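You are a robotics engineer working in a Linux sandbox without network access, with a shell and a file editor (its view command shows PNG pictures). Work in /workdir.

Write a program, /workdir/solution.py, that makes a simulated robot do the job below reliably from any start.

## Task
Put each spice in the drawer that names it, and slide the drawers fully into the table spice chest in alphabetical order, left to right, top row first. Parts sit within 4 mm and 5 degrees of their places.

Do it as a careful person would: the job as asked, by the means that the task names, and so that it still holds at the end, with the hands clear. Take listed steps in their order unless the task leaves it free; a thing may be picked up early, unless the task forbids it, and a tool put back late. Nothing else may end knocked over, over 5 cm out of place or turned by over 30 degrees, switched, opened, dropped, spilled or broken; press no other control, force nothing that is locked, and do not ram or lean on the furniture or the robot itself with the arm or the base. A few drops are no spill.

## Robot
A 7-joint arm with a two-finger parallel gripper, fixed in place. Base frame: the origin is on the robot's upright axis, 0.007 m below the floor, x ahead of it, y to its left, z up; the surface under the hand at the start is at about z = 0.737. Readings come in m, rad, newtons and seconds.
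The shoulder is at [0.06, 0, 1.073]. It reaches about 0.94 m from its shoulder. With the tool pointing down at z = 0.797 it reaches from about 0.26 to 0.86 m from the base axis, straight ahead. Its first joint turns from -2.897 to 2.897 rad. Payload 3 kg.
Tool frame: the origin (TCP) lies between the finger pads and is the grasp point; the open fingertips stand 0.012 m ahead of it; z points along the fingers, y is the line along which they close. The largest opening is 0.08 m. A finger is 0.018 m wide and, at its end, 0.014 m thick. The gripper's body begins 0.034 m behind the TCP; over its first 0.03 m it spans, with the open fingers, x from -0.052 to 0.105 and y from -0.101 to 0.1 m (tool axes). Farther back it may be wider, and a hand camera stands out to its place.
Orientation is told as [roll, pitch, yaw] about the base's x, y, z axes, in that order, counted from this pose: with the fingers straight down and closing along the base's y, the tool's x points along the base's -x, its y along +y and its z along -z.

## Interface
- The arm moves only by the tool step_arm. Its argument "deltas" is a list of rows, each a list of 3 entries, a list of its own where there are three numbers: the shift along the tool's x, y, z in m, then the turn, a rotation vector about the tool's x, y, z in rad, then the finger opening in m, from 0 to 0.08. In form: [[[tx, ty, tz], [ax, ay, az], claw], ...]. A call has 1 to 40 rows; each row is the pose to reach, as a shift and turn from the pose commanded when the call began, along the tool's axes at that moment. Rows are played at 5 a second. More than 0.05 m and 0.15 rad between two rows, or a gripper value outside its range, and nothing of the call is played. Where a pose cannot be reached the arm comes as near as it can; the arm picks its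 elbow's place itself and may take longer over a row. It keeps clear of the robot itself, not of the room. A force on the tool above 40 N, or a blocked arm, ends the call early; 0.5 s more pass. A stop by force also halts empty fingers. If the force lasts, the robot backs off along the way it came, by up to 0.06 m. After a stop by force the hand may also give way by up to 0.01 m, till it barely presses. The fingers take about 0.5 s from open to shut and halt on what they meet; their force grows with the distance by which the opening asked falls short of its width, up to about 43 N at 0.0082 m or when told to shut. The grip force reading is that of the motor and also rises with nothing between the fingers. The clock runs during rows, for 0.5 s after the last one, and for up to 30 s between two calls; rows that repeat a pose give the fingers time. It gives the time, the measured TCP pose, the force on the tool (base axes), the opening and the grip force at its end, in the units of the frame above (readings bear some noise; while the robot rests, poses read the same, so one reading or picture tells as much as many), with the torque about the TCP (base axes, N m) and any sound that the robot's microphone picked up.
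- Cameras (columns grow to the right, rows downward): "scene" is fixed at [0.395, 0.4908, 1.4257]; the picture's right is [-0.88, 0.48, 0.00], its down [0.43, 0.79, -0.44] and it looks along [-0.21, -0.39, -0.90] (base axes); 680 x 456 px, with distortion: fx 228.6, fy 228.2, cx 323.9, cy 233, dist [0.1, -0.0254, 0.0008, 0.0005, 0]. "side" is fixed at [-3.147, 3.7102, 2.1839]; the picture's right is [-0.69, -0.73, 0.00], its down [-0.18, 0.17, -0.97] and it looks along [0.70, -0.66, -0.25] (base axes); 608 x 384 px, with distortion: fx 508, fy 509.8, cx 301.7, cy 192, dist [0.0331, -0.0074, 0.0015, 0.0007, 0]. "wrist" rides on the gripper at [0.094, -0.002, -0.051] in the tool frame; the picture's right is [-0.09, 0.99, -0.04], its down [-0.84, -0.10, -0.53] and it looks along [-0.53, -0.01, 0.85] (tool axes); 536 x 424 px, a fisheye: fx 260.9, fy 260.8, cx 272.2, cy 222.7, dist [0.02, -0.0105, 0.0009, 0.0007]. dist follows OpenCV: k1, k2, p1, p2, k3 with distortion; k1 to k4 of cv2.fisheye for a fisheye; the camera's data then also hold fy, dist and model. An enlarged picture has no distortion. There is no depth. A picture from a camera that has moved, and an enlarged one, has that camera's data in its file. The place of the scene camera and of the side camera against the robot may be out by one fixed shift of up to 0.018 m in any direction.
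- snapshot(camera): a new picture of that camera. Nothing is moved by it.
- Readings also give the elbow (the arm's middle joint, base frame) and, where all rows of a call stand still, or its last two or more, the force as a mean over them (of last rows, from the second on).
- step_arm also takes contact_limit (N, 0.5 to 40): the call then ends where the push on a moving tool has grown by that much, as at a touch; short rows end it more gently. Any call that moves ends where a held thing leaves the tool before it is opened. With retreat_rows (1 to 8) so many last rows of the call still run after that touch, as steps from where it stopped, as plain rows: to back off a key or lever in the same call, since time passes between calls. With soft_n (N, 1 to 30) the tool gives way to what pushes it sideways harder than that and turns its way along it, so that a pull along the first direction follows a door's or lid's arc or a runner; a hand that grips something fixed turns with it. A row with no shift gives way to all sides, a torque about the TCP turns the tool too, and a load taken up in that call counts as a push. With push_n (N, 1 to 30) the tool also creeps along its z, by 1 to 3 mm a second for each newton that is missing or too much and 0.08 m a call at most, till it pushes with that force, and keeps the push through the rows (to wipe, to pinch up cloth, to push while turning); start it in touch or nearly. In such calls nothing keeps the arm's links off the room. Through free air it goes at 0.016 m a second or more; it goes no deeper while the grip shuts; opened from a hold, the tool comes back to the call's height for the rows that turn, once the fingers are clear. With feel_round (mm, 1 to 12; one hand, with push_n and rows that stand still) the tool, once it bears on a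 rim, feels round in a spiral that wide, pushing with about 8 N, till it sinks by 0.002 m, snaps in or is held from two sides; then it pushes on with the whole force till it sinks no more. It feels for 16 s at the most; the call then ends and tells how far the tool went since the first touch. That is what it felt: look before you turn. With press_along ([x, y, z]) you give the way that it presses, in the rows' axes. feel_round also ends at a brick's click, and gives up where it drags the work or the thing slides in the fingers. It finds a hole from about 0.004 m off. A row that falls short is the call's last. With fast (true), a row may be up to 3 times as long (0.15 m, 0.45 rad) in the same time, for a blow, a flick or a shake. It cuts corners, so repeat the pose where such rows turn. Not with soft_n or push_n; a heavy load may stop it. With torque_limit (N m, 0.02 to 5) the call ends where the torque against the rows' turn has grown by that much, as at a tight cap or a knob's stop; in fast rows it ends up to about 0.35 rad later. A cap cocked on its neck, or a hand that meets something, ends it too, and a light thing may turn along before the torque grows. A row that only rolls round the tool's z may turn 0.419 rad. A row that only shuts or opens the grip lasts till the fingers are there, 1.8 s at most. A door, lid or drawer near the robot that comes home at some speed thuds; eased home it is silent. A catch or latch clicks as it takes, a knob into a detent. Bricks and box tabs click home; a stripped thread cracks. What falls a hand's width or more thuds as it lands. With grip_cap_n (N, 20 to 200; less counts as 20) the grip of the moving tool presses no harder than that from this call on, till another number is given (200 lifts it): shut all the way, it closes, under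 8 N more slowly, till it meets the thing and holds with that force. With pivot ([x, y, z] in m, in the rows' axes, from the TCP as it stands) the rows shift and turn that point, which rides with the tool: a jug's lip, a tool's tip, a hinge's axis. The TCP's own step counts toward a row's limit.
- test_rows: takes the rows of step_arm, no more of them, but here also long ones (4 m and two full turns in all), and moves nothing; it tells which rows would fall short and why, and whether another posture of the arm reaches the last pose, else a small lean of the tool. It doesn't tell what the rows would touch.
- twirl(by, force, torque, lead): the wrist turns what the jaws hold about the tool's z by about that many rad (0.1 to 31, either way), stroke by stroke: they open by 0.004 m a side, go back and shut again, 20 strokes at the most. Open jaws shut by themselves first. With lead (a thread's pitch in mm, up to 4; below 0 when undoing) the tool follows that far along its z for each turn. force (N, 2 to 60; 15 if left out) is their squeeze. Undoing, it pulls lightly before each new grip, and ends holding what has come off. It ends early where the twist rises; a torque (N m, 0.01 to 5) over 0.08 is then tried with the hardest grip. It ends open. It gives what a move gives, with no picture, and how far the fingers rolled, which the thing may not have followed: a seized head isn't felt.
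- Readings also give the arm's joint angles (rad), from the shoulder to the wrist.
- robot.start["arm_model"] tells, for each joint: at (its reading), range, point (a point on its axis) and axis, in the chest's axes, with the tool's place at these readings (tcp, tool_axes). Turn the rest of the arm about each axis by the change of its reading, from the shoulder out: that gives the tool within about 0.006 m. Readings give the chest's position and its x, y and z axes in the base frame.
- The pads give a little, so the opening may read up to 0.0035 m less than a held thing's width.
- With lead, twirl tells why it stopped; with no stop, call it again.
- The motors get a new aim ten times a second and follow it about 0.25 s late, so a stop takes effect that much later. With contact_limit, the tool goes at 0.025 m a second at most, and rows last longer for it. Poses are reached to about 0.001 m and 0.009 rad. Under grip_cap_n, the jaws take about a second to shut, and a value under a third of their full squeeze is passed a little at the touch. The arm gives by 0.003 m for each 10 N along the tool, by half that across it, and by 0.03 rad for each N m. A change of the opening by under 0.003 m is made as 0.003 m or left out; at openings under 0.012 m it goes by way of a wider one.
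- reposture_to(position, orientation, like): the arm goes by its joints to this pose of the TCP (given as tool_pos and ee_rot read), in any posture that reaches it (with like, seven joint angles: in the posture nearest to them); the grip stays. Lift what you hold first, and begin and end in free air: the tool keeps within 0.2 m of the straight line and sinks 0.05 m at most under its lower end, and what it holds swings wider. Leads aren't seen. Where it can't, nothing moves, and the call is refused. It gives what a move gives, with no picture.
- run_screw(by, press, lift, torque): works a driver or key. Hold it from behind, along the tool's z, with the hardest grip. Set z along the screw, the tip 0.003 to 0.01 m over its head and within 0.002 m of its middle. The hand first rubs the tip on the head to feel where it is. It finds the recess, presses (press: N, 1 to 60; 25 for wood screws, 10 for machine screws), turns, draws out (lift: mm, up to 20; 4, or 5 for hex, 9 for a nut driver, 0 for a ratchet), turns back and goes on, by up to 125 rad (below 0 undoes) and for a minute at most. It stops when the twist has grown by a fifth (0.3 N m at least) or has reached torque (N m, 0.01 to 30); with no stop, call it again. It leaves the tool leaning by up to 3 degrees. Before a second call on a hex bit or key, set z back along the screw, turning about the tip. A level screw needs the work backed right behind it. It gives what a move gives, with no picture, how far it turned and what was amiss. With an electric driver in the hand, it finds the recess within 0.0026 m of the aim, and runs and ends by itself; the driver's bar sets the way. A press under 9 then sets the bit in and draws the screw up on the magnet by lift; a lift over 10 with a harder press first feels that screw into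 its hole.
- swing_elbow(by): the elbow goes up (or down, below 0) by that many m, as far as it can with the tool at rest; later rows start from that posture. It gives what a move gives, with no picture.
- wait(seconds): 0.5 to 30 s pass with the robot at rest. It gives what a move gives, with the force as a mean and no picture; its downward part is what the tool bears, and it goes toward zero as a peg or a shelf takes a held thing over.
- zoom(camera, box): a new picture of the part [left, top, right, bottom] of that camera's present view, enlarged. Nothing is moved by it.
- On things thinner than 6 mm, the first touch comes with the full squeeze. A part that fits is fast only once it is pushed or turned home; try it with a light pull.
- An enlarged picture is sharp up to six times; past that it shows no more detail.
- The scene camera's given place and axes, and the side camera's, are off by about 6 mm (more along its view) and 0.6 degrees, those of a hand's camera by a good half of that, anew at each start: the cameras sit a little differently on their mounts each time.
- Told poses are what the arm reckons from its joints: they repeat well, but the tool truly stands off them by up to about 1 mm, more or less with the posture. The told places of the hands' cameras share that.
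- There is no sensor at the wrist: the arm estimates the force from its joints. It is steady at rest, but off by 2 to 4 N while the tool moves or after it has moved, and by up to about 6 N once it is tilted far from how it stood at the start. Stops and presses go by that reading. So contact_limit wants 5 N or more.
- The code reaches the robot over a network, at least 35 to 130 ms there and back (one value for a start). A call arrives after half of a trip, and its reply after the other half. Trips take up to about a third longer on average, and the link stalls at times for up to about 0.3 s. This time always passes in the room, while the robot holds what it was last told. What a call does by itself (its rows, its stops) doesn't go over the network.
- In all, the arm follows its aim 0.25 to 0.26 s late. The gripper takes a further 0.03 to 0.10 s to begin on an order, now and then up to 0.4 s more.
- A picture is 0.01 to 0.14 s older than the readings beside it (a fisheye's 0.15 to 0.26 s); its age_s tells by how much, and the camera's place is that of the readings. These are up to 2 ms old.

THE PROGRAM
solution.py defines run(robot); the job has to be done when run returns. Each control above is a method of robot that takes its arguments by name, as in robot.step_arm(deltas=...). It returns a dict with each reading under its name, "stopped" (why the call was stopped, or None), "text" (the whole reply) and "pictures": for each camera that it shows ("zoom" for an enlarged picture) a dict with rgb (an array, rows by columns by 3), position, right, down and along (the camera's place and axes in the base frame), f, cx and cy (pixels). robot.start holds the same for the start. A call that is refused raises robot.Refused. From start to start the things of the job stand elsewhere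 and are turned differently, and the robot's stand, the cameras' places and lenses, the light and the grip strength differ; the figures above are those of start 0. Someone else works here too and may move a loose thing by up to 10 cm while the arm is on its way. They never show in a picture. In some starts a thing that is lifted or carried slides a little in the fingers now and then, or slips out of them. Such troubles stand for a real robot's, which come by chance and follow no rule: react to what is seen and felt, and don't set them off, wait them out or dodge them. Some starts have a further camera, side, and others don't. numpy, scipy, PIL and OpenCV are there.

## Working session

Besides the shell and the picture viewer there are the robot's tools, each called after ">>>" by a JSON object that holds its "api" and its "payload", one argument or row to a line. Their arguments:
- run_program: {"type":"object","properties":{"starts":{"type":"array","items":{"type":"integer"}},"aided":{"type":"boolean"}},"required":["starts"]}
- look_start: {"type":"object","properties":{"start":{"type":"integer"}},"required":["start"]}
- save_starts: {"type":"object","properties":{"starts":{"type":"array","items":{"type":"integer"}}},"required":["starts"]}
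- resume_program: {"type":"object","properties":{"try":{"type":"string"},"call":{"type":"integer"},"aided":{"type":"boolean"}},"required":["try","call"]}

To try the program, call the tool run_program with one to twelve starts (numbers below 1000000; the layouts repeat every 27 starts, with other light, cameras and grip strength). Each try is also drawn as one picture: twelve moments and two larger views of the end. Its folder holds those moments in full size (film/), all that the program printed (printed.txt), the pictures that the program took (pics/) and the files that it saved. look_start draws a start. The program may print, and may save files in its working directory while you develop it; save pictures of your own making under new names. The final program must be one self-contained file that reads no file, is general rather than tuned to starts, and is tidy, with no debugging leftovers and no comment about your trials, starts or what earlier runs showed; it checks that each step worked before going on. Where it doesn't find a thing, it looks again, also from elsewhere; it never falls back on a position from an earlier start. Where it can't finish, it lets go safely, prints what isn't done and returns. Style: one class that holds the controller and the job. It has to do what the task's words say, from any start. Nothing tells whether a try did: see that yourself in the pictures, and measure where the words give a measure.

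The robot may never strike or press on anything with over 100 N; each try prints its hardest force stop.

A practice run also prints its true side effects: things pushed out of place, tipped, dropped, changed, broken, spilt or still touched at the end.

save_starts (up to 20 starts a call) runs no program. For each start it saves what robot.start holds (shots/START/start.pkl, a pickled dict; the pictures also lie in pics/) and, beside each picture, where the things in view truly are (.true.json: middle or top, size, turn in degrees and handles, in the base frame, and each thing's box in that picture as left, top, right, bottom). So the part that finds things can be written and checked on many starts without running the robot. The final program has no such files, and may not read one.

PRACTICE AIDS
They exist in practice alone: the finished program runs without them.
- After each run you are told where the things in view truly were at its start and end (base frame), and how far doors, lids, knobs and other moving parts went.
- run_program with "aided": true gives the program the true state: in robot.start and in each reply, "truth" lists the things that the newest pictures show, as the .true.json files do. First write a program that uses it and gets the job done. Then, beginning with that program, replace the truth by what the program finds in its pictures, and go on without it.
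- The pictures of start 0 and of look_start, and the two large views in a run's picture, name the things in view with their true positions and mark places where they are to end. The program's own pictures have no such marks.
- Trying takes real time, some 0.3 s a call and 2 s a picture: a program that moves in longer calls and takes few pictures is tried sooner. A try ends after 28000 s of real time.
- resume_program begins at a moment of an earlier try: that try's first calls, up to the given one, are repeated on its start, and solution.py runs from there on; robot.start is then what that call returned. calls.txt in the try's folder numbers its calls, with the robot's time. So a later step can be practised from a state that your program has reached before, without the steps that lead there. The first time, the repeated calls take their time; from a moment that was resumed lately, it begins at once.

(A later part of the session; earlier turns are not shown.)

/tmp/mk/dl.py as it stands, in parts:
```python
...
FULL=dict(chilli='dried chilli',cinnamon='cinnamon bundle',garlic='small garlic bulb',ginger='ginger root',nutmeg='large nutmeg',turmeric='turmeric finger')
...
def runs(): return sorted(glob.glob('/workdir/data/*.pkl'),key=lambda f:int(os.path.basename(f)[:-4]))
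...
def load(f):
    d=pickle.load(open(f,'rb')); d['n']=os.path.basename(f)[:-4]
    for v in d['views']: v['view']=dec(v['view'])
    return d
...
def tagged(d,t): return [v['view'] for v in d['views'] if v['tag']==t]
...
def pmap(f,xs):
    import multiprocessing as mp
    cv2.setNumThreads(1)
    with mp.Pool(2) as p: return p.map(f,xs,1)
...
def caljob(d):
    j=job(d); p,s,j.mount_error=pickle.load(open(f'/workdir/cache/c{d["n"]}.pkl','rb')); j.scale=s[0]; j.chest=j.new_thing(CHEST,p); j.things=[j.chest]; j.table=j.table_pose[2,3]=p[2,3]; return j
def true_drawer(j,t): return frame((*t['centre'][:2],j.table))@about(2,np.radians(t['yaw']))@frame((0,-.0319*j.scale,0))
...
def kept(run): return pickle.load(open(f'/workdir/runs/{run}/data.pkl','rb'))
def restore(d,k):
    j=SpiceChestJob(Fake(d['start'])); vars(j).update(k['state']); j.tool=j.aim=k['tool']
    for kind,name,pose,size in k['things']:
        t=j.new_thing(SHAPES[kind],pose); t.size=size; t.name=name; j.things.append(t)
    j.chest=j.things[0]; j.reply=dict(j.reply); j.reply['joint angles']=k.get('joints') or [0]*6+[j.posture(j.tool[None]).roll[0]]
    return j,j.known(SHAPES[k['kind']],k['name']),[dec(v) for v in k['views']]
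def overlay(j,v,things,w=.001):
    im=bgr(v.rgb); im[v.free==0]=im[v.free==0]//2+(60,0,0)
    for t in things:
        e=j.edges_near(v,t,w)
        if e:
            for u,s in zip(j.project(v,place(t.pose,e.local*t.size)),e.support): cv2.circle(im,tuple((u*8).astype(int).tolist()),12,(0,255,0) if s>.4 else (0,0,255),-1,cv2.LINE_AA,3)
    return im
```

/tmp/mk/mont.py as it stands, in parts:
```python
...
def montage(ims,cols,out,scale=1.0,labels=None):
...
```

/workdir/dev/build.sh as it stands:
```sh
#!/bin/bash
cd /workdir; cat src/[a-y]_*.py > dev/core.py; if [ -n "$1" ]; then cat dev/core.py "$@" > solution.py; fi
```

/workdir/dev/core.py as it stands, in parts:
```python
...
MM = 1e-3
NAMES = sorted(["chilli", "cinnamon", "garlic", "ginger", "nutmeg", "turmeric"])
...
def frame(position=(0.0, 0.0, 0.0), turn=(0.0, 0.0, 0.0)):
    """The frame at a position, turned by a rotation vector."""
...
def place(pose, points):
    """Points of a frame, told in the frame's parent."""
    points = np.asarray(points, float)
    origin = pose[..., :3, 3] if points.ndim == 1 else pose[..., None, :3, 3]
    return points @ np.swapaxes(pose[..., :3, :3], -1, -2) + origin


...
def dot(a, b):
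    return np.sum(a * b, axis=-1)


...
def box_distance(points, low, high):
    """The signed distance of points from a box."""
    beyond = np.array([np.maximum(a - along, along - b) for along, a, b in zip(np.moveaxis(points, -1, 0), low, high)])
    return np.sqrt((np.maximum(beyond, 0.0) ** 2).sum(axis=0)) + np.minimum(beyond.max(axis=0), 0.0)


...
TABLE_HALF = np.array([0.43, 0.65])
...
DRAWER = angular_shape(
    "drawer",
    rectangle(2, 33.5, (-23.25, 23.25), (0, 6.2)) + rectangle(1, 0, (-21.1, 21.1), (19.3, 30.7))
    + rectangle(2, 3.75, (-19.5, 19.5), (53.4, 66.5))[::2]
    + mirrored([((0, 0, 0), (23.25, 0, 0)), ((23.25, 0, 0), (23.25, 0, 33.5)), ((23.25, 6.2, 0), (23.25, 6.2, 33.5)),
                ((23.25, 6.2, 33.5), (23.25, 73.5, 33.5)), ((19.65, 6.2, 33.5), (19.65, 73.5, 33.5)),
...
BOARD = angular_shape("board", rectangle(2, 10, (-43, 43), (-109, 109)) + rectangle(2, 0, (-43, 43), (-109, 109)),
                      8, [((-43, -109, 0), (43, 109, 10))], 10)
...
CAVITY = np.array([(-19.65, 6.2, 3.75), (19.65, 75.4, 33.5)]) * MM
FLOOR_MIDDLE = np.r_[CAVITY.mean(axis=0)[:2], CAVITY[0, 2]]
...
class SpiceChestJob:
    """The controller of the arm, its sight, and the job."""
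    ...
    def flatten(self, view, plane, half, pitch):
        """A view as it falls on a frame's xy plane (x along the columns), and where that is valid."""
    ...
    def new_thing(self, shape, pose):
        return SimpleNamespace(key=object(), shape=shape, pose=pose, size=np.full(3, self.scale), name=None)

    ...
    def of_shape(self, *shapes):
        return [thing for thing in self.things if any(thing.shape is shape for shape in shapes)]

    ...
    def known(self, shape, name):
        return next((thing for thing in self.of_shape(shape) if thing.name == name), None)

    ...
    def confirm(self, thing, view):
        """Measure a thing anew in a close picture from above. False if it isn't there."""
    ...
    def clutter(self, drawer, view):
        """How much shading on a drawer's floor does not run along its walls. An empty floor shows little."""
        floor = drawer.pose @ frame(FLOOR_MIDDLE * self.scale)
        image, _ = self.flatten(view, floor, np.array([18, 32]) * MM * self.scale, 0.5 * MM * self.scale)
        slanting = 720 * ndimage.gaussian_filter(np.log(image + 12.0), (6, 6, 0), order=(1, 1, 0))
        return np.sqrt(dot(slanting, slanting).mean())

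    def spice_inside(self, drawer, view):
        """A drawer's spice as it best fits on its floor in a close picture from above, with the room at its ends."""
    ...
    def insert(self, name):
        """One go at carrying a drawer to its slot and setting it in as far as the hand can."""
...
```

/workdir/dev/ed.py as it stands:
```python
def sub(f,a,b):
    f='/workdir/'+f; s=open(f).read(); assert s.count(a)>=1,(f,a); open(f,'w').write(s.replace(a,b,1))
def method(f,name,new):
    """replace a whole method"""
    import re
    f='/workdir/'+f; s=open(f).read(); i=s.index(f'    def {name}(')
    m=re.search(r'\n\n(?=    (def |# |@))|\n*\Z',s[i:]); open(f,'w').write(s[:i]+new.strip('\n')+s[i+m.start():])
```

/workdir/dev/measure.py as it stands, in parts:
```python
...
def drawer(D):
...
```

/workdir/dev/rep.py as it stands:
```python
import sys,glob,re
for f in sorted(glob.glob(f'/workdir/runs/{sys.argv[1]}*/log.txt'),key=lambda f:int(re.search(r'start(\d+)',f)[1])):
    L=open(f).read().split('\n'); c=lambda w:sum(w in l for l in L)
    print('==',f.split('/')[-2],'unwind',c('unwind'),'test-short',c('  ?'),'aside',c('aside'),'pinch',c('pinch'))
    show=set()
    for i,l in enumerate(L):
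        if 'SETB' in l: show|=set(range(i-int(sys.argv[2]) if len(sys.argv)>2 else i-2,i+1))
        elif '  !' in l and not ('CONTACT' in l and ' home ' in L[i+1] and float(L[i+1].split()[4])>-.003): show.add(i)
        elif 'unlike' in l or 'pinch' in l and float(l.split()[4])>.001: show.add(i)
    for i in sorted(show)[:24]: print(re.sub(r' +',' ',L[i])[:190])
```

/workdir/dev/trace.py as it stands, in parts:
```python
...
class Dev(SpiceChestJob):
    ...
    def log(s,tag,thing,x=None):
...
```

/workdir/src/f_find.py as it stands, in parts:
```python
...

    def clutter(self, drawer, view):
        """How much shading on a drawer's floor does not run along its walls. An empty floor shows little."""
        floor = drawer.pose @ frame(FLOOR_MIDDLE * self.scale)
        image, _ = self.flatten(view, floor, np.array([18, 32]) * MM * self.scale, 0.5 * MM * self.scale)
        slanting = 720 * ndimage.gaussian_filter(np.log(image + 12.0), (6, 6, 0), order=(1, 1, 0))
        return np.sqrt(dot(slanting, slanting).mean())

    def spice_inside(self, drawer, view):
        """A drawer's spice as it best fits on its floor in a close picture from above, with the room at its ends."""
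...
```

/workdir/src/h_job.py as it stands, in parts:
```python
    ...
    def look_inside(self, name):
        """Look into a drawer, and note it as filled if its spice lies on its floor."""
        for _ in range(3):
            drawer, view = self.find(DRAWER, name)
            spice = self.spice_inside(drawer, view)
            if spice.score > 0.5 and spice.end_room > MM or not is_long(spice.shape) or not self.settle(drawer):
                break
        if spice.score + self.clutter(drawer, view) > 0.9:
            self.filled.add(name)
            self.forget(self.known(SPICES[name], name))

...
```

>>> {"api": "run_program", "payload": {
  "starts": [28,30,33,35,36,37],
  "aided": true
}}

```text
start 28: the program ran to its end; ended at 817 s after 476 calls; force stops 0; side effects: none; picture: runs/022_start28/film.png
truly, at the start (base frame, m): chilli spice drawer middle [0.544, -0.129, 0.751], turned 54.0 degrees; dried chilli middle [0.751, 0.559, 0.751], turned -7.0 degrees; cinnamon spice drawer middle [0.476, 0.702, 0.751], turned 136.0 degrees; cinnamon bundle middle [0.798, 0.192, 0.754], turned 70.0 degrees; garlic spice drawer middle [0.524, 0.263, 0.751], turned 144.0 degrees; small garlic bulb middle [0.687, -0.074, 0.747], turned -45.0 degrees; ginger spice drawer middle [0.399, 0.493, 0.751], turned 59.0 degrees; ginger root middle [0.64, 0.604, 0.752], turned 61.0 degrees; nutmeg spice drawer middle [0.547, 0.503, 0.751], turned 27.0 degrees; large nutmeg middle [0.566, 0.382, 0.744], turned 48.0 degrees; turmeric spice drawer middle [0.5, 0.034, 0.751], turned 180.0 degrees; turmeric finger middle [0.641, 0.084, 0.742], turned 159.0 degrees
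truly, at the end (base frame, m): chilli spice drawer middle [0.753, 0.381, 0.825], turned -135.0 degrees; cinnamon spice drawer middle [0.713, 0.341, 0.825], turned -135.0 degrees; garlic spice drawer middle [0.674, 0.303, 0.825], turned -135.0 degrees; ginger spice drawer middle [0.752, 0.38, 0.783], turned -135.0 degrees; nutmeg spice drawer middle [0.713, 0.341, 0.783], turned -135.0 degrees; turmeric spice drawer middle [0.674, 0.303, 0.783], turned -135.0 degrees; table spice chest middle [0.72, 0.334, 0.794], turned -135.0 degrees
cpu 68 MB 297

start 30: the program ran to its end; ended at 767 s after 480 calls; force stops 0; side effects: none; picture: runs/022_start30/film.png
truly, at the start (base frame, m): chilli spice drawer middle [0.672, -0.072, 0.751], turned -91.0 degrees; dried chilli middle [0.713, 0.43, 0.75], turned -68.0 degrees; cinnamon spice drawer middle [0.495, 0.059, 0.751], turned -102.0 degrees; cinnamon bundle middle [0.614, -0.146, 0.744], turned -85.0 degrees; garlic spice drawer middle [0.513, 0.318, 0.751], turned -86.0 degrees; small garlic bulb middle [0.87, -0.117, 0.756], turned -149.0 degrees; ginger spice drawer middle [0.533, 0.225, 0.751], turned 84.0 degrees; ginger root middle [0.625, 0.503, 0.742], turned -124.0 degrees; nutmeg spice drawer middle [0.526, 0.555, 0.751], turned -160.0 degrees; large nutmeg middle [0.641, 0.126, 0.744], turned 29.0 degrees; turmeric spice drawer middle [0.495, -0.149, 0.751], turned -60.0 degrees; turmeric finger middle [0.703, -0.26, 0.741], turned 112.0 degrees
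truly, at the end (base frame, m): chilli spice drawer middle [0.69, 0.197, 0.824], turned -45.0 degrees; cinnamon spice drawer middle [0.729, 0.159, 0.824], turned -45.0 degrees; garlic spice drawer middle [0.767, 0.12, 0.824], turned -45.0 degrees; ginger spice drawer middle [0.69, 0.197, 0.782], turned -45.0 degrees; nutmeg spice drawer middle [0.729, 0.158, 0.782], turned -45.0 degrees; turmeric spice drawer middle [0.768, 0.12, 0.782], turned -45.0 degrees; table spice chest middle [0.736, 0.166, 0.793], turned -45.0 degrees
cpu 74 MB 300

start 33: the program ran to its end; ended at 793 s after 500 calls; force stops 0; side effects: none; picture: runs/022_start33/film.png
truly, at the start (base frame, m): chilli spice drawer middle [0.497, -0.355, 0.744], turned -161.0 degrees; dried chilli middle [0.781, 0.212, 0.743], turned 150.0 degrees; cinnamon spice drawer middle [0.527, -0.01, 0.744], turned 91.0 degrees; cinnamon bundle middle [0.626, -0.266, 0.746], turned -142.0 degrees; garlic spice drawer middle [0.519, 0.348, 0.744], turned -111.0 degrees; small garlic bulb middle [0.668, -0.318, 0.749], turned 110.0 degrees; ginger spice drawer middle [0.598, 0.124, 0.744], turned -83.0 degrees; ginger root middle [0.783, 0.4, 0.735], turned -90.0 degrees; nutmeg spice drawer middle [0.532, 0.214, 0.744], turned 82.0 degrees; large nutmeg middle [0.541, 0.05, 0.736], turned 142.0 degrees; turmeric spice drawer middle [0.379, -0.089, 0.744], turned -95.0 degrees; turmeric finger middle [0.785, -0.173, 0.734], turned -87.0 degrees; table spice chest middle [0.702, -0.013, 0.79], turned -139.0 degrees
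truly, at the end (base frame, m): chilli spice drawer middle [0.739, 0.033, 0.823], turned -139.0 degrees; cinnamon spice drawer middle [0.695, -0.005, 0.823], turned -139.0 degrees; garlic spice drawer middle [0.651, -0.043, 0.823], turned -139.0 degrees; ginger spice drawer middle [0.739, 0.033, 0.778], turned -139.0 degrees; nutmeg spice drawer middle [0.696, -0.005, 0.778], turned -139.0 degrees; turmeric spice drawer middle [0.651, -0.043, 0.778], turned -139.0 degrees; table spice chest middle [0.702, -0.014, 0.79], turned -139.0 degrees
cpu 73 MB 305

start 35: the program ran to its end; ended at 784 s after 486 calls; force stops 0; side effects: none; picture: runs/022_start35/film.png
truly, at the start (base frame, m): chilli spice drawer middle [0.595, -0.288, 0.748], turned -99.0 degrees; dried chilli middle [0.833, 0.28, 0.748], turned 153.0 degrees; cinnamon spice drawer middle [0.605, -0.185, 0.748], turned -117.0 degrees; cinnamon bundle middle [0.78, -0.146, 0.746], turned -174.0 degrees; garlic spice drawer middle [0.623, 0.371, 0.748], turned -72.0 degrees; small garlic bulb middle [0.615, 0.099, 0.744], turned 129.0 degrees; ginger spice drawer middle [0.408, 0.073, 0.748], turned -42.0 degrees; ginger root middle [0.563, 0.476, 0.739], turned 159.0 degrees; nutmeg spice drawer middle [0.628, 0.234, 0.748], turned 122.0 degrees; large nutmeg middle [0.53, 0.082, 0.741], turned 148.0 degrees; turmeric spice drawer middle [0.457, -0.296, 0.748], turned -103.0 degrees; turmeric finger middle [0.497, -0.143, 0.738], turned 5.0 degrees
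truly, at the end (base frame, m): chilli spice drawer middle [0.749, 0.051, 0.824], turned -150.0 degrees; cinnamon spice drawer middle [0.701, 0.024, 0.824], turned -150.0 degrees; garlic spice drawer middle [0.651, -0.005, 0.824], turned -150.0 degrees; ginger spice drawer middle [0.75, 0.052, 0.781], turned -150.0 degrees; nutmeg spice drawer middle [0.701, 0.024, 0.781], turned -150.0 degrees; turmeric spice drawer middle [0.651, -0.005, 0.781], turned -150.0 degrees; table spice chest middle [0.706, 0.014, 0.792], turned -150.0 degrees
cinnamon: the fingers did not get down
cinnamon: the fingers did not get down
cpu 71 MB 300

start 36: the program ran to its end; ended at 813 s after 510 calls; force stops 0; side effects: none; picture: runs/022_start36/film.png
truly, at the start (base frame, m): chilli spice drawer middle [0.555, -0.047, 0.754], turned 87.0 degrees; dried chilli middle [0.775, 0.337, 0.754], turned -124.0 degrees; cinnamon spice drawer middle [0.565, -0.251, 0.754], turned 78.0 degrees; cinnamon bundle middle [0.74, -0.236, 0.756], turned -49.0 degrees; garlic spice drawer middle [0.38, 0.204, 0.754], turned -5.0 degrees; small garlic bulb middle [0.613, 0.022, 0.749], turned -56.0 degrees; ginger spice drawer middle [0.517, 0.048, 0.754], turned 49.0 degrees; ginger root middle [0.677, 0.454, 0.744], turned -111.0 degrees; nutmeg spice drawer middle [0.535, -0.14, 0.754], turned 83.0 degrees; large nutmeg middle [0.514, 0.503, 0.746], turned 82.0 degrees; turmeric spice drawer middle [0.568, 0.337, 0.754], turned -132.0 degrees; turmeric finger middle [0.774, -0.094, 0.743], turned -19.0 degrees
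truly, at the end (base frame, m): chilli spice drawer middle [0.673, 0.103, 0.833], turned -70.0 degrees; cinnamon spice drawer middle [0.693, 0.049, 0.833], turned -70.0 degrees; garlic spice drawer middle [0.714, -0.007, 0.833], turned -70.0 degrees; ginger spice drawer middle [0.673, 0.103, 0.788], turned -70.0 degrees; nutmeg spice drawer middle [0.694, 0.047, 0.788], turned -70.0 degrees; turmeric spice drawer middle [0.714, -0.007, 0.788], turned -70.0 degrees; table spice chest middle [0.704, 0.052, 0.8], turned -70.0 degrees
cpu 74 MB 292

start 37: the program ran to its end; ended at 1582 s after 1129 calls; force stops 0; side effects: none; picture: runs/022_start37/film.png
truly, at the start (base frame, m): chilli spice drawer middle [0.539, 0.132, 0.74], turned -164.0 degrees; dried chilli middle [0.759, 0.342, 0.74], turned 70.0 degrees; cinnamon spice drawer middle [0.487, 0.41, 0.74], turned -143.0 degrees; cinnamon bundle middle [0.643, -0.401, 0.732], turned 103.0 degrees; garlic spice drawer middle [0.596, 0.261, 0.74], turned -131.0 degrees; small garlic bulb middle [0.924, -0.15, 0.746], turned 39.0 degrees; ginger spice drawer middle [0.745, -0.207, 0.74], turned -102.0 degrees; ginger root middle [0.877, 0.291, 0.73], turned 55.0 degrees; nutmeg spice drawer middle [0.654, -0.022, 0.74], turned -25.0 degrees; large nutmeg middle [0.694, 0.165, 0.732], turned 180.0 degrees; turmeric spice drawer middle [0.507, -0.01, 0.74], turned 99.0 degrees; turmeric finger middle [0.665, -0.13, 0.73], turned 76.0 degrees
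truly, at the end (base frame, m): chilli spice drawer middle [0.764, 0.105, 0.815], turned -62.0 degrees; cinnamon spice drawer middle [0.79, 0.055, 0.815], turned -62.0 degrees; garlic spice drawer middle [0.817, 0.005, 0.815], turned -62.0 degrees; ginger spice drawer middle [0.763, 0.106, 0.772], turned -62.0 degrees; nutmeg spice drawer middle [0.79, 0.055, 0.772], turned -62.0 degrees; turmeric spice drawer middle [0.816, 0.006, 0.772], turned -62.0 degrees; table spice chest middle [0.8, 0.06, 0.784], turned -62.0 degrees
cinnamon: the spice does not show in its drawer
cinnamon: the cinnamon is nowhere to be seen
cinnamon: the cinnamon is nowhere to be seen
cinnamon: the cinnamon is nowhere to be seen
cinnamon: the cinnamon is nowhere to be seen
cinnamon: the cinnamon is nowhere to be seen
cinnamon: the cinnamon is nowhere to be seen
cinnamon: the cinnamon is nowhere to be seen
cinnamon: the cinnamon is nowhere to be seen
Not done: fill the cinnamon drawer
cpu 105 MB 323
```

```bash
cd /workdir && python dev/rep.py 022 4 | cut -c1-220; grep -n cinnamon runs/022_start37/log.txt | head -30 | cut -c1-200; cat dev/show.py dev/inside.py
```

```text
== 022_start28 unwind 2 test-short 0 aside 0 pinch 0
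252 ! step_arm stopped in row 15: CONTACT 0.0465 [] [-3. -2. 1.7] [ 0.26 1.15 0.66 1.07 -1. 1.18 -1.32]
== 022_start30 unwind 1 test-short 0 aside 1 pinch 0
== 022_start33 unwind 2 test-short 0 aside 2 pinch 0
== 022_start35 unwind 1 test-short 0 aside 0 pinch 2
112 inside None [0.7733, 0.9424, 0.0082] err[ 1.2 -5.2 1.6] yaw0.1 tilt0.0/4 age0 
116 fill cinnamon cost3.1+1.9 lean0.00 q7 -1.9 r0.73 w20 out0 err[-0.7 0.1 -5.2] yaw-178.6 tilt0.0/14 age0 
119 hover cinnamon 0.833 err[-0. 0.3 -0.1] yaw-179.5 tilt11.9/14 age0 
121 ! step_arm stopped in row 10: CONTACT 0.0439 [] [-3.1 0.5 0.7] [-0.31 1.02 0.17 1.34 -0.19 0.8 -1.78]
121 SETBACK the fingers did not get down
126 fill cinnamon cost3.6+2.1 lean0.00 q7 1.5 r0.73 w30 out0 err[-0.9 -0.2 -5.2] yaw-178.0 tilt0.0/14 age0 
130 hover cinnamon 0.8396 err[ 0.2 -0.1 -0.7] yaw-178.7 tilt11.5/14 age0 
132 ! step_arm stopped in row 9: CONTACT 0.0398 [] [-0.3 1.3 0.8] [ 0.01 1.06 -0.3 1.29 0.45 0.87 1.23]
132 SETBACK the fingers did not get down
== 022_start36 unwind 8 test-short 0 aside 1 pinch 0
310 unlike [ 0.02 0.03 0. 2.38 0.73 0.61 -0.88] [0.204, 0.031, -0.185, 2.381, 0.747, 0.609, -0.888]
== 022_start37 unwind 0 test-short 0 aside 1 pinch 18
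128 release cinnamon None err[ 0.6 -0.8 2.6] yaw-0.2 tilt2.0/9 age0 
133 inside None [0.3282, 0.5127, 0.005] err[-5.1 0.6 0.2] yaw0.7 tilt0.0/0 age0 
137 pinch cinnamon D 0.0 err[ 0.5 0.1 -0. ] yaw0.0 tilt0.0/0 age0 
143 pinch cinnamon D 0.0 err[ 0.5 0.1 -0. ] yaw0.0 tilt0.0/0 age0 
145 SETBACK the spice does not show in its drawer
153 pinch cinnamon D 0.0 err[ 0.2 -0.1 -0. ] yaw0.0 tilt0.0/0 age0 
159 pinch cinnamon D 0.0 err[ 0.2 -0.1 -0. ] yaw0.0 tilt0.0/0 age0 
200 spice garlic 0.1627 err[413. 738.8 -10.9] yaw-23.6 tilt0.0/0 age0 
230 spice ginger 0.1286 err[-258.4 372.9 -0.8] yaw-55.0 tilt180.0/0 age0 
230 SETBACK the cinnamon is nowhere to be seen
276 spice ginger 0.0788 err[-219. -399.8 0.5] yaw119.5 tilt0.0/0 age0 
279 spice garlic 0.2072 err[149.4 -62.1 -10.9] yaw118.9 tilt0.0/0 age0 
309 spice garlic 0.1125 err[790.8 311. -10.9] yaw15.3 tilt0.0/0 age0 
312 spice cinnamon 0.1549 err[-797.2 -244.7 6.3] yaw-111.4 tilt0.0/0 age0 
312 SETBACK the cinnamon is nowhere to be seen
320 pinch cinnamon D 0.0 err[-0.1 0.1 -0. ] yaw0.0 tilt0.0/0 age0 
326 pinch cinnamon D 0.0 err[-0.1 0.1 -0. ] yaw0.0 tilt0.0/0 age0 
358 spice garlic 0.1188 err[417.8 736.5 -10.9] yaw-23.3 tilt0.0/0 age0 
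388 spice garlic 0.134 err[ 717.9 -449.9 -10.9] yaw69.1 tilt0.0/0 age0 
388 SETBACK the cinnamon is nowhere to be seen
434 spice ginger 0.0572 err[253.6 381.1 0.5] yaw-60.4 tilt0.0/0 age0 
438 spice garlic 0.0629 err[-143.4 -69.3 -10.9] yaw-33.6 tilt0.0/0 age0 
441 spice ginger 0.106 err[-71.1 417.2 -10.8] yaw-55.0 tilt180.0/0 age0 
471 spice garlic 0.13 err[415.9 737.7 -10.9] yaw-23.5 tilt0.0/0 age0 
4:81 spice cinnamon  0.8493 err[-0.1 -0.1  0.3] yaw0.2 tilt0.0/0 age0 
14:115 fill cinnamon  cost1.5+1.8 lean0.00 q7 -0.8 r0.71 w20 out0 err[ 0.5 -0.5  0.3] yaw0.3 tilt0.0/0 age0 
15:118 hover cinnamon  0.8787 err[0.5 0.1 1.2] yaw0.1 tilt2.2/0 age0 
16:121 grip cinnamon  [0.0177, 0.0203] err[0.5 0.1 1.2] yaw-0.9 tilt2.2/0 age0 
17:126 refit cinnamon D 0.8496 err[ 0.1 -0.5 -0. ] yaw-0.4 tilt0.0/0 age0 
18:128 release cinnamon  None err[ 0.6 -0.8  2.6] yaw-0.2 tilt2.0/9 age0 
20:137 pinch cinnamon D 0.0 err[ 0.5  0.1 -0. ] yaw0.0 tilt0.0/0 age0 
21:143 pinch cinnamon D 0.0 err[ 0.5  0.1 -0. ] yaw0.0 tilt0.0/0 age0 
24:153 pinch cinnamon D 0.0 err[ 0.2 -0.1 -0. ] yaw0.0 tilt0.0/0 age0 
25:159 pinch cinnamon D 0.0 err[ 0.2 -0.1 -0. ] yaw0.0 tilt0.0/0 age0 
28:230 SETBACK the cinnamon is nowhere to be seen
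30:238 pinch cinnamon D 0.0 err[ 0.1 -0.2 -0. ] yaw0.0 tilt0.0/0 age0 
31:244 pinch cinnamon D 0.0 err[ 0.1 -0.2 -0. ] yaw0.0 tilt0.0/0 age0 
35:312 spice cinnamon  0.1549 err[-797.2 -244.7    6.3] yaw-111.4 tilt0.0/0 age0 
36:312 SETBACK the cinnamon is nowhere to be seen
38:320 pinch cinnamon D 0.0 err[-0.1  0.1 -0. ] yaw0.0 tilt0.0/0 age0 
39:326 pinch cinnamon D 0.0 err[-0.1  0.1 -0. ] yaw0.0 tilt0.0/0 age0 
42:388 SETBACK the cinnamon is nowhere to be seen
44:396 pinch cinnamon D 0.0 err[ 0.1 -0.1 -0. ] yaw0.0 tilt0.0/0 age0 
45:402 pinch cinnamon D 0.0 err[ 0.1 -0.1 -0. ] yaw0.0 tilt0.0/0 age0 
50:471 SETBACK the cinnamon is nowhere to be seen
52:479 pinch cinnamon D 0.0 err[-0.2 -0.3 -0. ] yaw0.0 tilt0.0/0 age0 
53:485 pinch cinnamon D 0.0 err[-0.2 -0.3 -0. ] yaw0.0 tilt0.0/0 age0 
57:553 spice cinnamon  0.1511 err[-798.  -250.8    6.3] yaw-111.4 tilt0.0/0 age0 
58:553 SETBACK the cinnamon is nowhere to be seen
60:561 pinch cinnamon D 0.0 err[ 0.1 -0.  -0. ] yaw0.0 tilt0.0/0 age0 
61:567 pinch cinnamon D 0.0 err[ 0.1 -0.  -0. ] yaw0.0 tilt0.0/0 age0 
64:629 SETBACK the cinnamon is nowhere to be seen
66:637 pinch cinnamon D 0.0 err[ 0.5 -0.5 -0. ] yaw0.0 tilt0.0/0 age0 
67:643 pinch cinnamon D 0.0 err[ 0.5 -0.5 -0. ] yaw0.0 tilt0.0/0 age0 
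from dl import *
# show.py cols scale run:tag[:name] ...
ims=[];L=[]
for a in sys.argv[3:]:
    run,tag,*name=a.split(':'); d=kept(run)
    for k in d['kept']:
        if (k['tag']==tag or str(k['n'])==tag) and (not name or k['name']==name[0]):
            j,t,V=restore(d,k)
            for v in V: ims.append(overlay(j,v,[x for x in (t,j.chest) if x])); L.append(f"{run} {k['n']} {k['tag']} {k['name']}")
            if tag.isdigit(): break
montage(ims,int(sys.argv[1]),'view/a.png',float(sys.argv[2]),L)
from dl import *
ims=[];L=[]
for a in sys.argv[1:]:
    run,ns=a.split(':'); ns=[int(n) for n in ns.split(',')]
    d=kept(run)
    for k in d['kept']:
        if k['tag']=='inside' and k['n'] in ns:
            j,_,V=restore(d,k); t=j.new_thing(SHAPES[k['kind']],k['pose'])
            ims.append(overlay(j,V[0],[t])[70:-70,70:-70]); L.append(f"{k['n']} {k['kind']}")
montage(ims,4,'view/a.png',0.75,L)
```

```bash
cd /workdir && grep inside runs/022_start37/log.txt | cut -c1-100; python dev/inside.py 022_start37:133,149,234,316; cp view/a.png view/b.png; python dev/show.py 4 0.6 022_start35:116 022_start35:119 022_start35:126 022_start35:130; sed -n 14,34p runs/022_start35/log.txt | cut -c1-170
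```

```text
111 inside None  [0.792, 1.0861, 0.0081] err[-0.1 -4.2  1.1] yaw0.2 tilt0.0/4 age0 
133 inside None  [0.3282, 0.5127, 0.005] err[-5.1  0.6  0.2] yaw0.7 tilt0.0/0 age0 
149 inside None  [0.3619, 0.5088, 0.0016] err[-14.8   5.7   0.2] yaw-179.3 tilt0.0/0 age0 
234 inside None  [0.3357, 0.4524, 0.0048] err[-5.6  0.5  0.2] yaw0.7 tilt0.0/0 age0 
316 inside None  [0.3429, 0.4594, 0.003] err[-5.8  2.6  0.2] yaw0.7 tilt0.0/0 age0 
392 inside None  [0.3013, 0.4473, 0.0018] err[-14.7   5.5   0.2] yaw-179.3 tilt0.0/0 age0 
475 inside None  [0.3123, 0.4619, 0.0017] err[-14.4   5.8   0.2] yaw-179.2 tilt0.0/0 age0 
557 inside None  [0.3549, 0.458, 0.0018] err[-14.7   5.5   0.2] yaw-179.2 tilt0.0/0 age0 
633 inside None  [0.3316, 0.4462, 0.0018] err[-15.1   5.9   0.2] yaw-179.3 tilt0.0/0 age0 
712 inside None  [0.3044, 0.4658, 0.0017] err[-14.8   5.6   0.2] yaw-179.2 tilt0.0/0 age0 
811 inside None  [0.6494, 1.1032, 0.0194] err[-1.2 -1.9 -0. ] yaw-1.9 tilt0.0/0 age0 
834 inside None  [0.5377, 1.4164, 0.0113] err[1.6 0.2 0.3] yaw-0.5 tilt0.0/0 age0 
855 inside None  [0.8634, 0.9219, 0.0197] err[-0.4  0.4  0.6] yaw179.2 tilt0.0/45 age0 
876 inside None  [0.7585, 1.0011, 0.0106] err[-0.1 -0.8  0.1] yaw0.0 tilt0.0/0 age0 
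116 fill cinnamon  cost3.1+1.9 lean0.00 q7 -1.9 r0.73 w20 out0 err[-0.7  0.1 -5.2] yaw-178.6 tilt0.0/14 age0 
119 hover cinnamon  0.833 err[-0.   0.3 -0.1] yaw-179.5 tilt11.9/14 age0 
121   ! step_arm stopped in row 10: CONTACT 0.0439 [] [-3.1  0.5  0.7] [-0.31  1.02  0.17  1.34 -0.19  0.8  -1.78]
121 SETBACK the fingers did not get down
126 fill cinnamon  cost3.6+2.1 lean0.00 q7 1.5 r0.73 w30 out0 err[-0.9 -0.2 -5.2] yaw-178.0 tilt0.0/14 age0 
130 hover cinnamon  0.8396 err[ 0.2 -0.1 -0.7] yaw-178.7 tilt11.5/14 age0 
132   ! step_arm stopped in row 9: CONTACT 0.0398 [] [-0.3  1.3  0.8] [ 0.01  1.06 -0.3   1.29  0.45  0.87  1.23]
132 SETBACK the fingers did not get down
137 fill cinnamon  cost4.7+2.0 lean0.48 q7 0.9 r0.73 w20 out0 err[-0.5 -0.6 -5.2] yaw-178.5 tilt0.0/14 age0 
140 hover cinnamon  0.8009 err[-0.   1.1  2.4] yaw-178.4 tilt10.5/14 age0 
145 grip cinnamon  [0.0175, 0.0201] err[-0.8  1.2  1.3] yaw-177.4 tilt10.5/24 age0 
149 refit cinnamon D 0.9067 err[-1.  -0.   0.4] yaw0.4 tilt0.0/0 age0 
151 release cinnamon  None err[-1.4  1.   2. ] yaw-177.3 tilt10.6/24 age0 
156 inside None  [0.5181, 0.6311, 0.0008] err[-7.3 -0.3  0.6] yaw0.0 tilt0.0/0 age0 
160 pinch cinnamon D 0.0 err[-0.6  0.4  0.4] yaw0.1 tilt0.0/0 age0 
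166 pinch cinnamon D 0.0 err[-0.6  0.4  0.4] yaw0.1 tilt0.0/0 age0 
172 fill garlic  cost0.7+1.7 lean0.00 q7 1.1 r0.56 w30 out0 err[-0.6  1.7 -0.4] yaw-123.6 tilt0.0/0 age0 
175 hover garlic  0.7588 err[-0.2  1.9  1.6] yaw-124.7 tilt0.2/0 age0 
178 grip garlic  [0.0292, 0.0297] err[-1.3  1.   1.6] yaw-125.7 tilt0.2/0 age0 
182 refit garlic D 0.8692 err[-0.5 -0.7  0.4] yaw-0.2 tilt0.0/0 age0 
184 release garlic  None err[0.  0.8 1.8] yaw-125.1 tilt0.3/0 age0 
```

View /workdir/view/b.png

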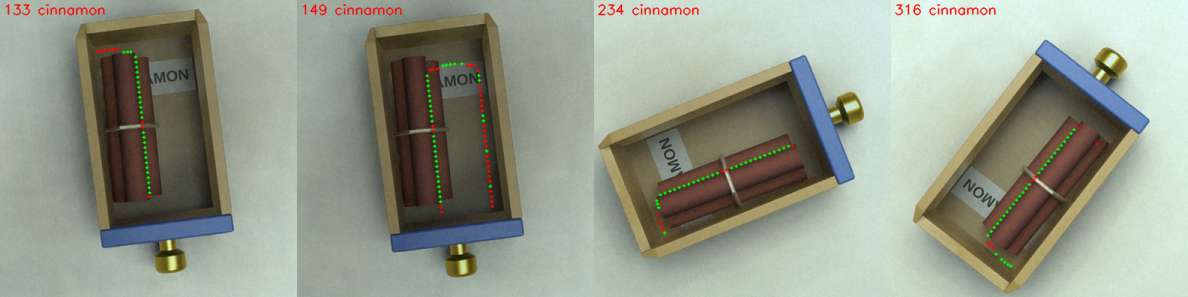

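View /workdir/view/a.png

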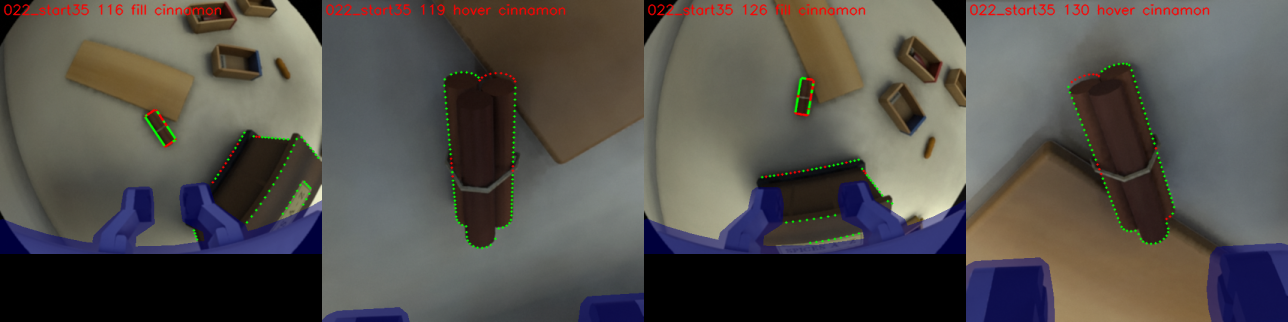

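```bash
cd /workdir && cat dev/t_in.py; python - <<'EOF'
import sys; sys.path.insert(0,'dev')
from dl import *
d=load('data/3.pkl'); print([v['tag'] for v in d['views']])
EOF
```

```text
from dl import *
def test(j,dr,v,name):
    out=[]
    floor=dr.pose@frame(FLOOR_MIDDLE*j.scale)
    for gam,sh in ((1,1),(.5,1),(.5,.6)):
        free=np.zeros_like(v.free)
        cv2.fillConvexPoly(free,cv2.convexHull(j.project(v,place(dr.pose,box_skin(*CAVITY*j.scale,1))).astype(np.int32)),1)
        rgb=cv2.resize((255*(v.rgb/255.)**gam).astype(np.float32),None,fx=sh,fy=sh,interpolation=cv2.INTER_AREA)
        w=j.with_slopes(SimpleNamespace(**{**vars(v),'rgb':rgb,'focal':v.focal*sh,'middle':(v.middle+.5)*sh-.5,'free':cv2.resize(free&v.free,None,fx=sh,fy=sh,interpolation=cv2.INTER_NEAREST)}))
        sp=SPICES[name]
        F=j.spot(sp,[w],floor,np.ptp(CAVITY,axis=0)[:2]*j.scale/2,3)
        for t in F:
            t.over=box_distance(place(np.linalg.inv(dr.pose)@t.pose,np.vstack(sp.parts)*t.size)[:,:2],*(CAVITY*j.scale)[:,:2]).max()
            t.score-=max(t.over-.002,0)*50
        t=max(F,key=lambda t:t.score); out.append(t.score)
    return out
def emp(f):
    d=load(f); j=caljob(d); out=[]
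    for name in NAMES:
        v=[v for v in d['views'] if v['tag']==f'top:{name} spice drawer'][0]
        dr=j.new_thing(DRAWER,true_drawer(j,v['truth'][v['tag'][4:]])); j.things=[j.chest,dr]
        out.append(test(j,dr,v['view'],name))
    return out
def ful(run):
    d=kept(run); out=[]
    for k in d['kept']:
        if k['tag']=='inside' and k['n']<260:
            j,_,V=restore(d,k); out.append((k['kind'],test(j,j.known(DRAWER,k['kind']),V[0],k['kind'])))
    return out
if __name__=='__main__':
    np.set_printoptions(precision=2)
    E=np.array(pmap(emp,runs()[::2])); F=sum(pmap(ful,sys.argv[1:]),[])
    for i,n in enumerate(NAMES): print(n,'empty max',E[:,i].max(0),'filled',*np.sort(np.array([s for k,s in F if k==n]),axis=0).T[:,:4])
['table', 'table', 'survey', 'survey', 'survey', 'survey', 'survey', 'survey', 'survey', 'survey', 'survey', 'chest', 'chest', 'chest', 'chest', 'chest', 'chest', 'chest', 'top:turmeric finger', 'hover:turmeric finger', 'top:turmeric spice drawer', 'hover:turmeric spice drawer', 'top:cinnamon bundle', 'hover:cinnamon bundle', 'top:small garlic bulb', 'hover:small garlic bulb', 'top:chilli spice drawer', 'hover:chilli spice drawer', 'top:cinnamon spice drawer', 'hover:cinnamon spice drawer', 'top:large nutmeg', 'hover:large nutmeg', 'top:ginger spice drawer', 'hover:ginger spice drawer', 'top:dried chilli', 'hover:dried chilli', 'top:garlic spice drawer', 'hover:garlic spice drawer', 'top:ginger root', 'hover:ginger root', 'top:nutmeg spice drawer', 'hover:nutmeg spice drawer']
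```

```bash
cd /workdir && cat > dev/t_floor.py <<'EOF'
from dl import *
SpiceChestJob.log=lambda *a:None
def test(j,dr,v):
    im,_=j.flatten(v,dr.pose@frame(FLOOR_MIDDLE*j.scale),np.array([18,32])*MM*j.scale,.5*MM*j.scale)
    return dr.name,im,j.spice_inside(dr,v).score,j.clutter(dr,v),j.white
def emp(f):
    d=load(f); j=caljob(d); out=[]
    j.white=np.log(np.median(np.vstack([im[ok] for im,ok in (j.flatten(v,j.table_pose,TABLE_HALF-.1,.02) for v in tagged(d,'survey'))]),0)+8)
    for name in NAMES:
        v=[v for v in d['views'] if v['tag']==f'top:{name} spice drawer'][0]
        dr=j.new_thing(DRAWER,true_drawer(j,v['truth'][v['tag'][4:]])); dr.name=name; j.things=[j.chest,dr]; j.confirm(dr,v['view'])
        out.append((*test(j,dr,v['view']),d['n']))
    return out
def ful(f):
    try: d=pickle.load(open(f,'rb'))
    except Exception: return []
    out=[]
    for k in d['kept']:
        if k['tag']=='inside' and 'white' in k['state']:
            j,_,V=restore(d,k); dr=j.known(DRAWER,k['kind']); t=k['truth'].get(FULL[k['kind']])
            if t and k['n']-t['n']<3 and box_distance(place(np.linalg.inv(dr.pose),t['centre']),*CAVITY*j.scale)<0: out.append((*test(j,dr,V[0]),f.split('/')[-2]+':'+str(k['n'])))
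    return out
E=sum(pmap(emp,runs()),[]); F=sum(pmap(ful,sorted(glob.glob('/workdir/runs/01[4-9]*/data.pkl')+glob.glob('/workdir/runs/0[2-9]*/data.pkl'))),[])
pickle.dump((E,F),open('cache/floor.pkl','wb'))
EOF
time python dev/t_floor.py; cat > dev/t_floor2.py <<'EOF'
from dl import *
np.set_printoptions(precision=2)
E,F=pickle.load(open('cache/floor.pkl','rb'))
def stain(im):
    t=ndimage.gaussian_filter(np.log(im+12.),(5,5,0)); r=t[...,0]-t[...,1]
    return np.subtract(*np.percentile(r,(90,35)))
for nm,f in dict(score=lambda x:x[2],clutter=lambda x:x[3],sum=lambda x:x[2]+x[3],stain=lambda x:stain(x[1]),all=lambda x:x[2]+x[3]+3*stain(x[1])).items():
    print(nm)
    for n in NAMES: print('  ',n[:4],'empty',np.sort([f(x) for x in E if x[0]==n])[-3:],'filled',np.sort([f(x) for x in F if x[0]==n])[[0,1,2,5,10,20]])
EOF
python dev/t_floor2.py
```

```text
score
   chil empty [0.19 0.19 0.21] filled [0.48 0.52 0.59 0.75 0.78 0.8 ]
   cinn empty [0.23 0.24 0.33] filled [0.3  0.3  0.31 0.34 0.44 0.69]
   garl empty [0.16 0.2  0.22] filled [0.44 0.48 0.5  0.54 0.59 0.63]
   ging empty [0.21 0.23 0.23] filled [0.39 0.46 0.49 0.51 0.53 0.58]
   nutm empty [0.35 0.36 0.41] filled [0.26 0.32 0.44 0.5  0.68 0.81]
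   turm empty [0.24 0.27 0.32] filled [0.31 0.48 0.51 0.57 0.65 0.74]
clutter
   chil empty [0.3  0.32 0.34] filled [0.77 0.84 0.89 0.94 1.   1.08]
   cinn empty [0.28 0.29 0.3 ] filled [0.45 0.45 0.45 0.46 0.61 0.67]
   garl empty [0.35 0.37 0.45] filled [0.72 0.81 0.85 0.95 1.01 1.09]
   ging empty [0.29 0.29 0.31] filled [0.91 0.92 0.97 0.99 1.08 1.19]
   nutm empty [0.3  0.33 0.34] filled [0.8  0.8  0.8  0.82 0.85 0.96]
   turm empty [0.28 0.32 0.33] filled [0.78 0.8  0.82 0.84 0.89 0.95]
sum
   chil empty [0.43 0.44 0.47] filled [1.39 1.48 1.5  1.68 1.77 1.9 ]
   cinn empty [0.45 0.48 0.54] filled [0.75 0.77 0.77 0.8  1.11 1.38]
   garl empty [0.45 0.48 0.51] filled [1.32 1.39 1.43 1.49 1.61 1.75]
   ging empty [0.5  0.5  0.52] filled [1.52 1.55 1.61 1.68 1.72 1.8 ]
   nutm empty [0.62 0.62 0.63] filled [1.06 1.13 1.24 1.37 1.65 1.78]
   turm empty [0.52 0.52 0.55] filled [1.3  1.41 1.44 1.52 1.56 1.69]
stain
   chil empty [0.05 0.06 0.07] filled [0.34 0.35 0.36 0.36 0.38 0.44]
   cinn empty [0.07 0.08 0.09] filled [0.1  0.11 0.11 0.13 0.15 0.18]
   garl empty [0.07 0.07 0.09] filled [0.03 0.07 0.07 0.07 0.08 0.09]
   ging empty [0.05 0.05 0.06] filled [0.03 0.03 0.03 0.03 0.04 0.05]
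   nutm empty [0.05 0.06 0.06] filled [0.02 0.02 0.03 0.04 0.04 0.05]
   turm empty [0.07 0.07 0.11] filled [0.15 0.16 0.16 0.16 0.21 0.25]
all
   chil empty [0.51 0.51 0.53] filled [2.55 2.59 2.65 2.8  2.95 3.28]
   cinn empty [0.61 0.62 0.64] filled [1.47 1.66 1.66 1.68 1.76 1.91]
   garl empty [0.63 0.64 0.67] filled [1.41 1.59 1.7  1.78 1.92 2.03]
   ging empty [0.61 0.62 0.64] filled [1.64 1.64 1.73 1.8  1.86 1.96]
   nutm empty [0.74 0.74 0.77] filled [1.18 1.24 1.34 1.52 1.8  1.93]
   turm empty [0.61 0.62 0.83] filled [1.95 2.04 2.04 2.18 2.29 2.4 ]
real	0m47.744s
user	1m15.454s
sys	0m5.058s
```

```bash
cd /workdir && python - <<'EOF'
import sys; sys.path.insert(0,'dev')
from ed import *
method('src/f_find.py','clutter','''    def clutter(self, drawer, view):
        """How much a drawer's floor shows of red patches and of shading aslant of its walls. An empty one shows little."""
        floor = drawer.pose @ frame(FLOOR_MIDDLE * self.scale)
        tone = np.log(self.flatten(view, floor, np.array([18, 32]) * MM * self.scale, 0.5 * MM * self.scale)[0] + 12.0)
        slanting = 720 * ndimage.gaussian_filter(tone, (6, 6, 0), order=(1, 1, 0))
        redness = ndimage.gaussian_filter(tone[..., 0] - tone[..., 1], 5)
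        return np.sqrt(dot(slanting, slanting).mean()) + 3 * np.ptp(np.percentile(redness, (35, 90)))
''')
sub('src/h_job.py','self.clutter(drawer, view) > 0.9','self.clutter(drawer, view) > 1.0')
EOF
dev/build.sh; python - <<'EOF'
import sys; sys.path.insert(0,'dev')
from dl import *
d=kept('022_start35'); ims=[]
for k in d['kept']:
    if k['n'] in(116,119,126,130,140):
        j,t,V=restore(d,k); ims.append(overlay(j,V[0],j.of_shape(BOARD)+[t])); print(k['n'],[(b.pose[:3,3],b.size) for b in j.of_shape(BOARD)],j.table, k['truth']['cinnamon bundle']['centre'])
montage(ims,3,'view/a.png',.8,['']*len(ims))
EOF
sed -n 118,134p runs/022_start35/calls.txt | cut -c1-250
```

```text
116 [(array([0.8135, 0.2854, 0.7312]), array([0.9466, 1.0014, 1.    ])), (array([ 0.7925, -0.2524,  0.7312]), array([0.9313, 0.9985, 1.    ]))] 0.7312332208605137 [0.78, -0.146, 0.746]
119 [(array([0.8135, 0.2854, 0.7312]), array([0.9466, 1.0014, 1.    ])), (array([ 0.7925, -0.2524,  0.7312]), array([0.9313, 0.9985, 1.    ]))] 0.7312332208605137 [0.78, -0.146, 0.746]
126 [(array([0.8135, 0.2854, 0.7312]), array([0.9466, 1.0014, 1.    ])), (array([ 0.7925, -0.2524,  0.7312]), array([0.9313, 0.9985, 1.    ]))] 0.7312332208605137 [0.781, -0.146, 0.746]
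130 [(array([0.8135, 0.2854, 0.7312]), array([0.9466, 1.0014, 1.    ])), (array([ 0.7925, -0.2524,  0.7312]), array([0.9313, 0.9985, 1.    ]))] 0.7312332208605137 [0.781, -0.146, 0.746]
140 [(array([0.8135, 0.2854, 0.7312]), array([0.9466, 1.0014, 1.    ])), (array([ 0.7925, -0.2524,  0.7312]), array([0.9313, 0.9985, 1.    ]))] 0.7312332208605137 [0.781, -0.146, 0.746]
118 162.0 s step_arm
119 162.1 s zoom
120 164.9 s step_arm
121 167.5 s step_arm
122 168.9 s step_arm
123 169.1 s test_rows
124 171.1 s step_arm
125 171.2 s zoom
126 171.4 s snapshot
127 172.9 s test_rows
128 177.9 s step_arm
129 180.1 s step_arm
130 180.2 s zoom
131 182.5 s step_arm
132 185.0 s step_arm
133 186.4 s step_arm
134 186.5 s test_rows
```

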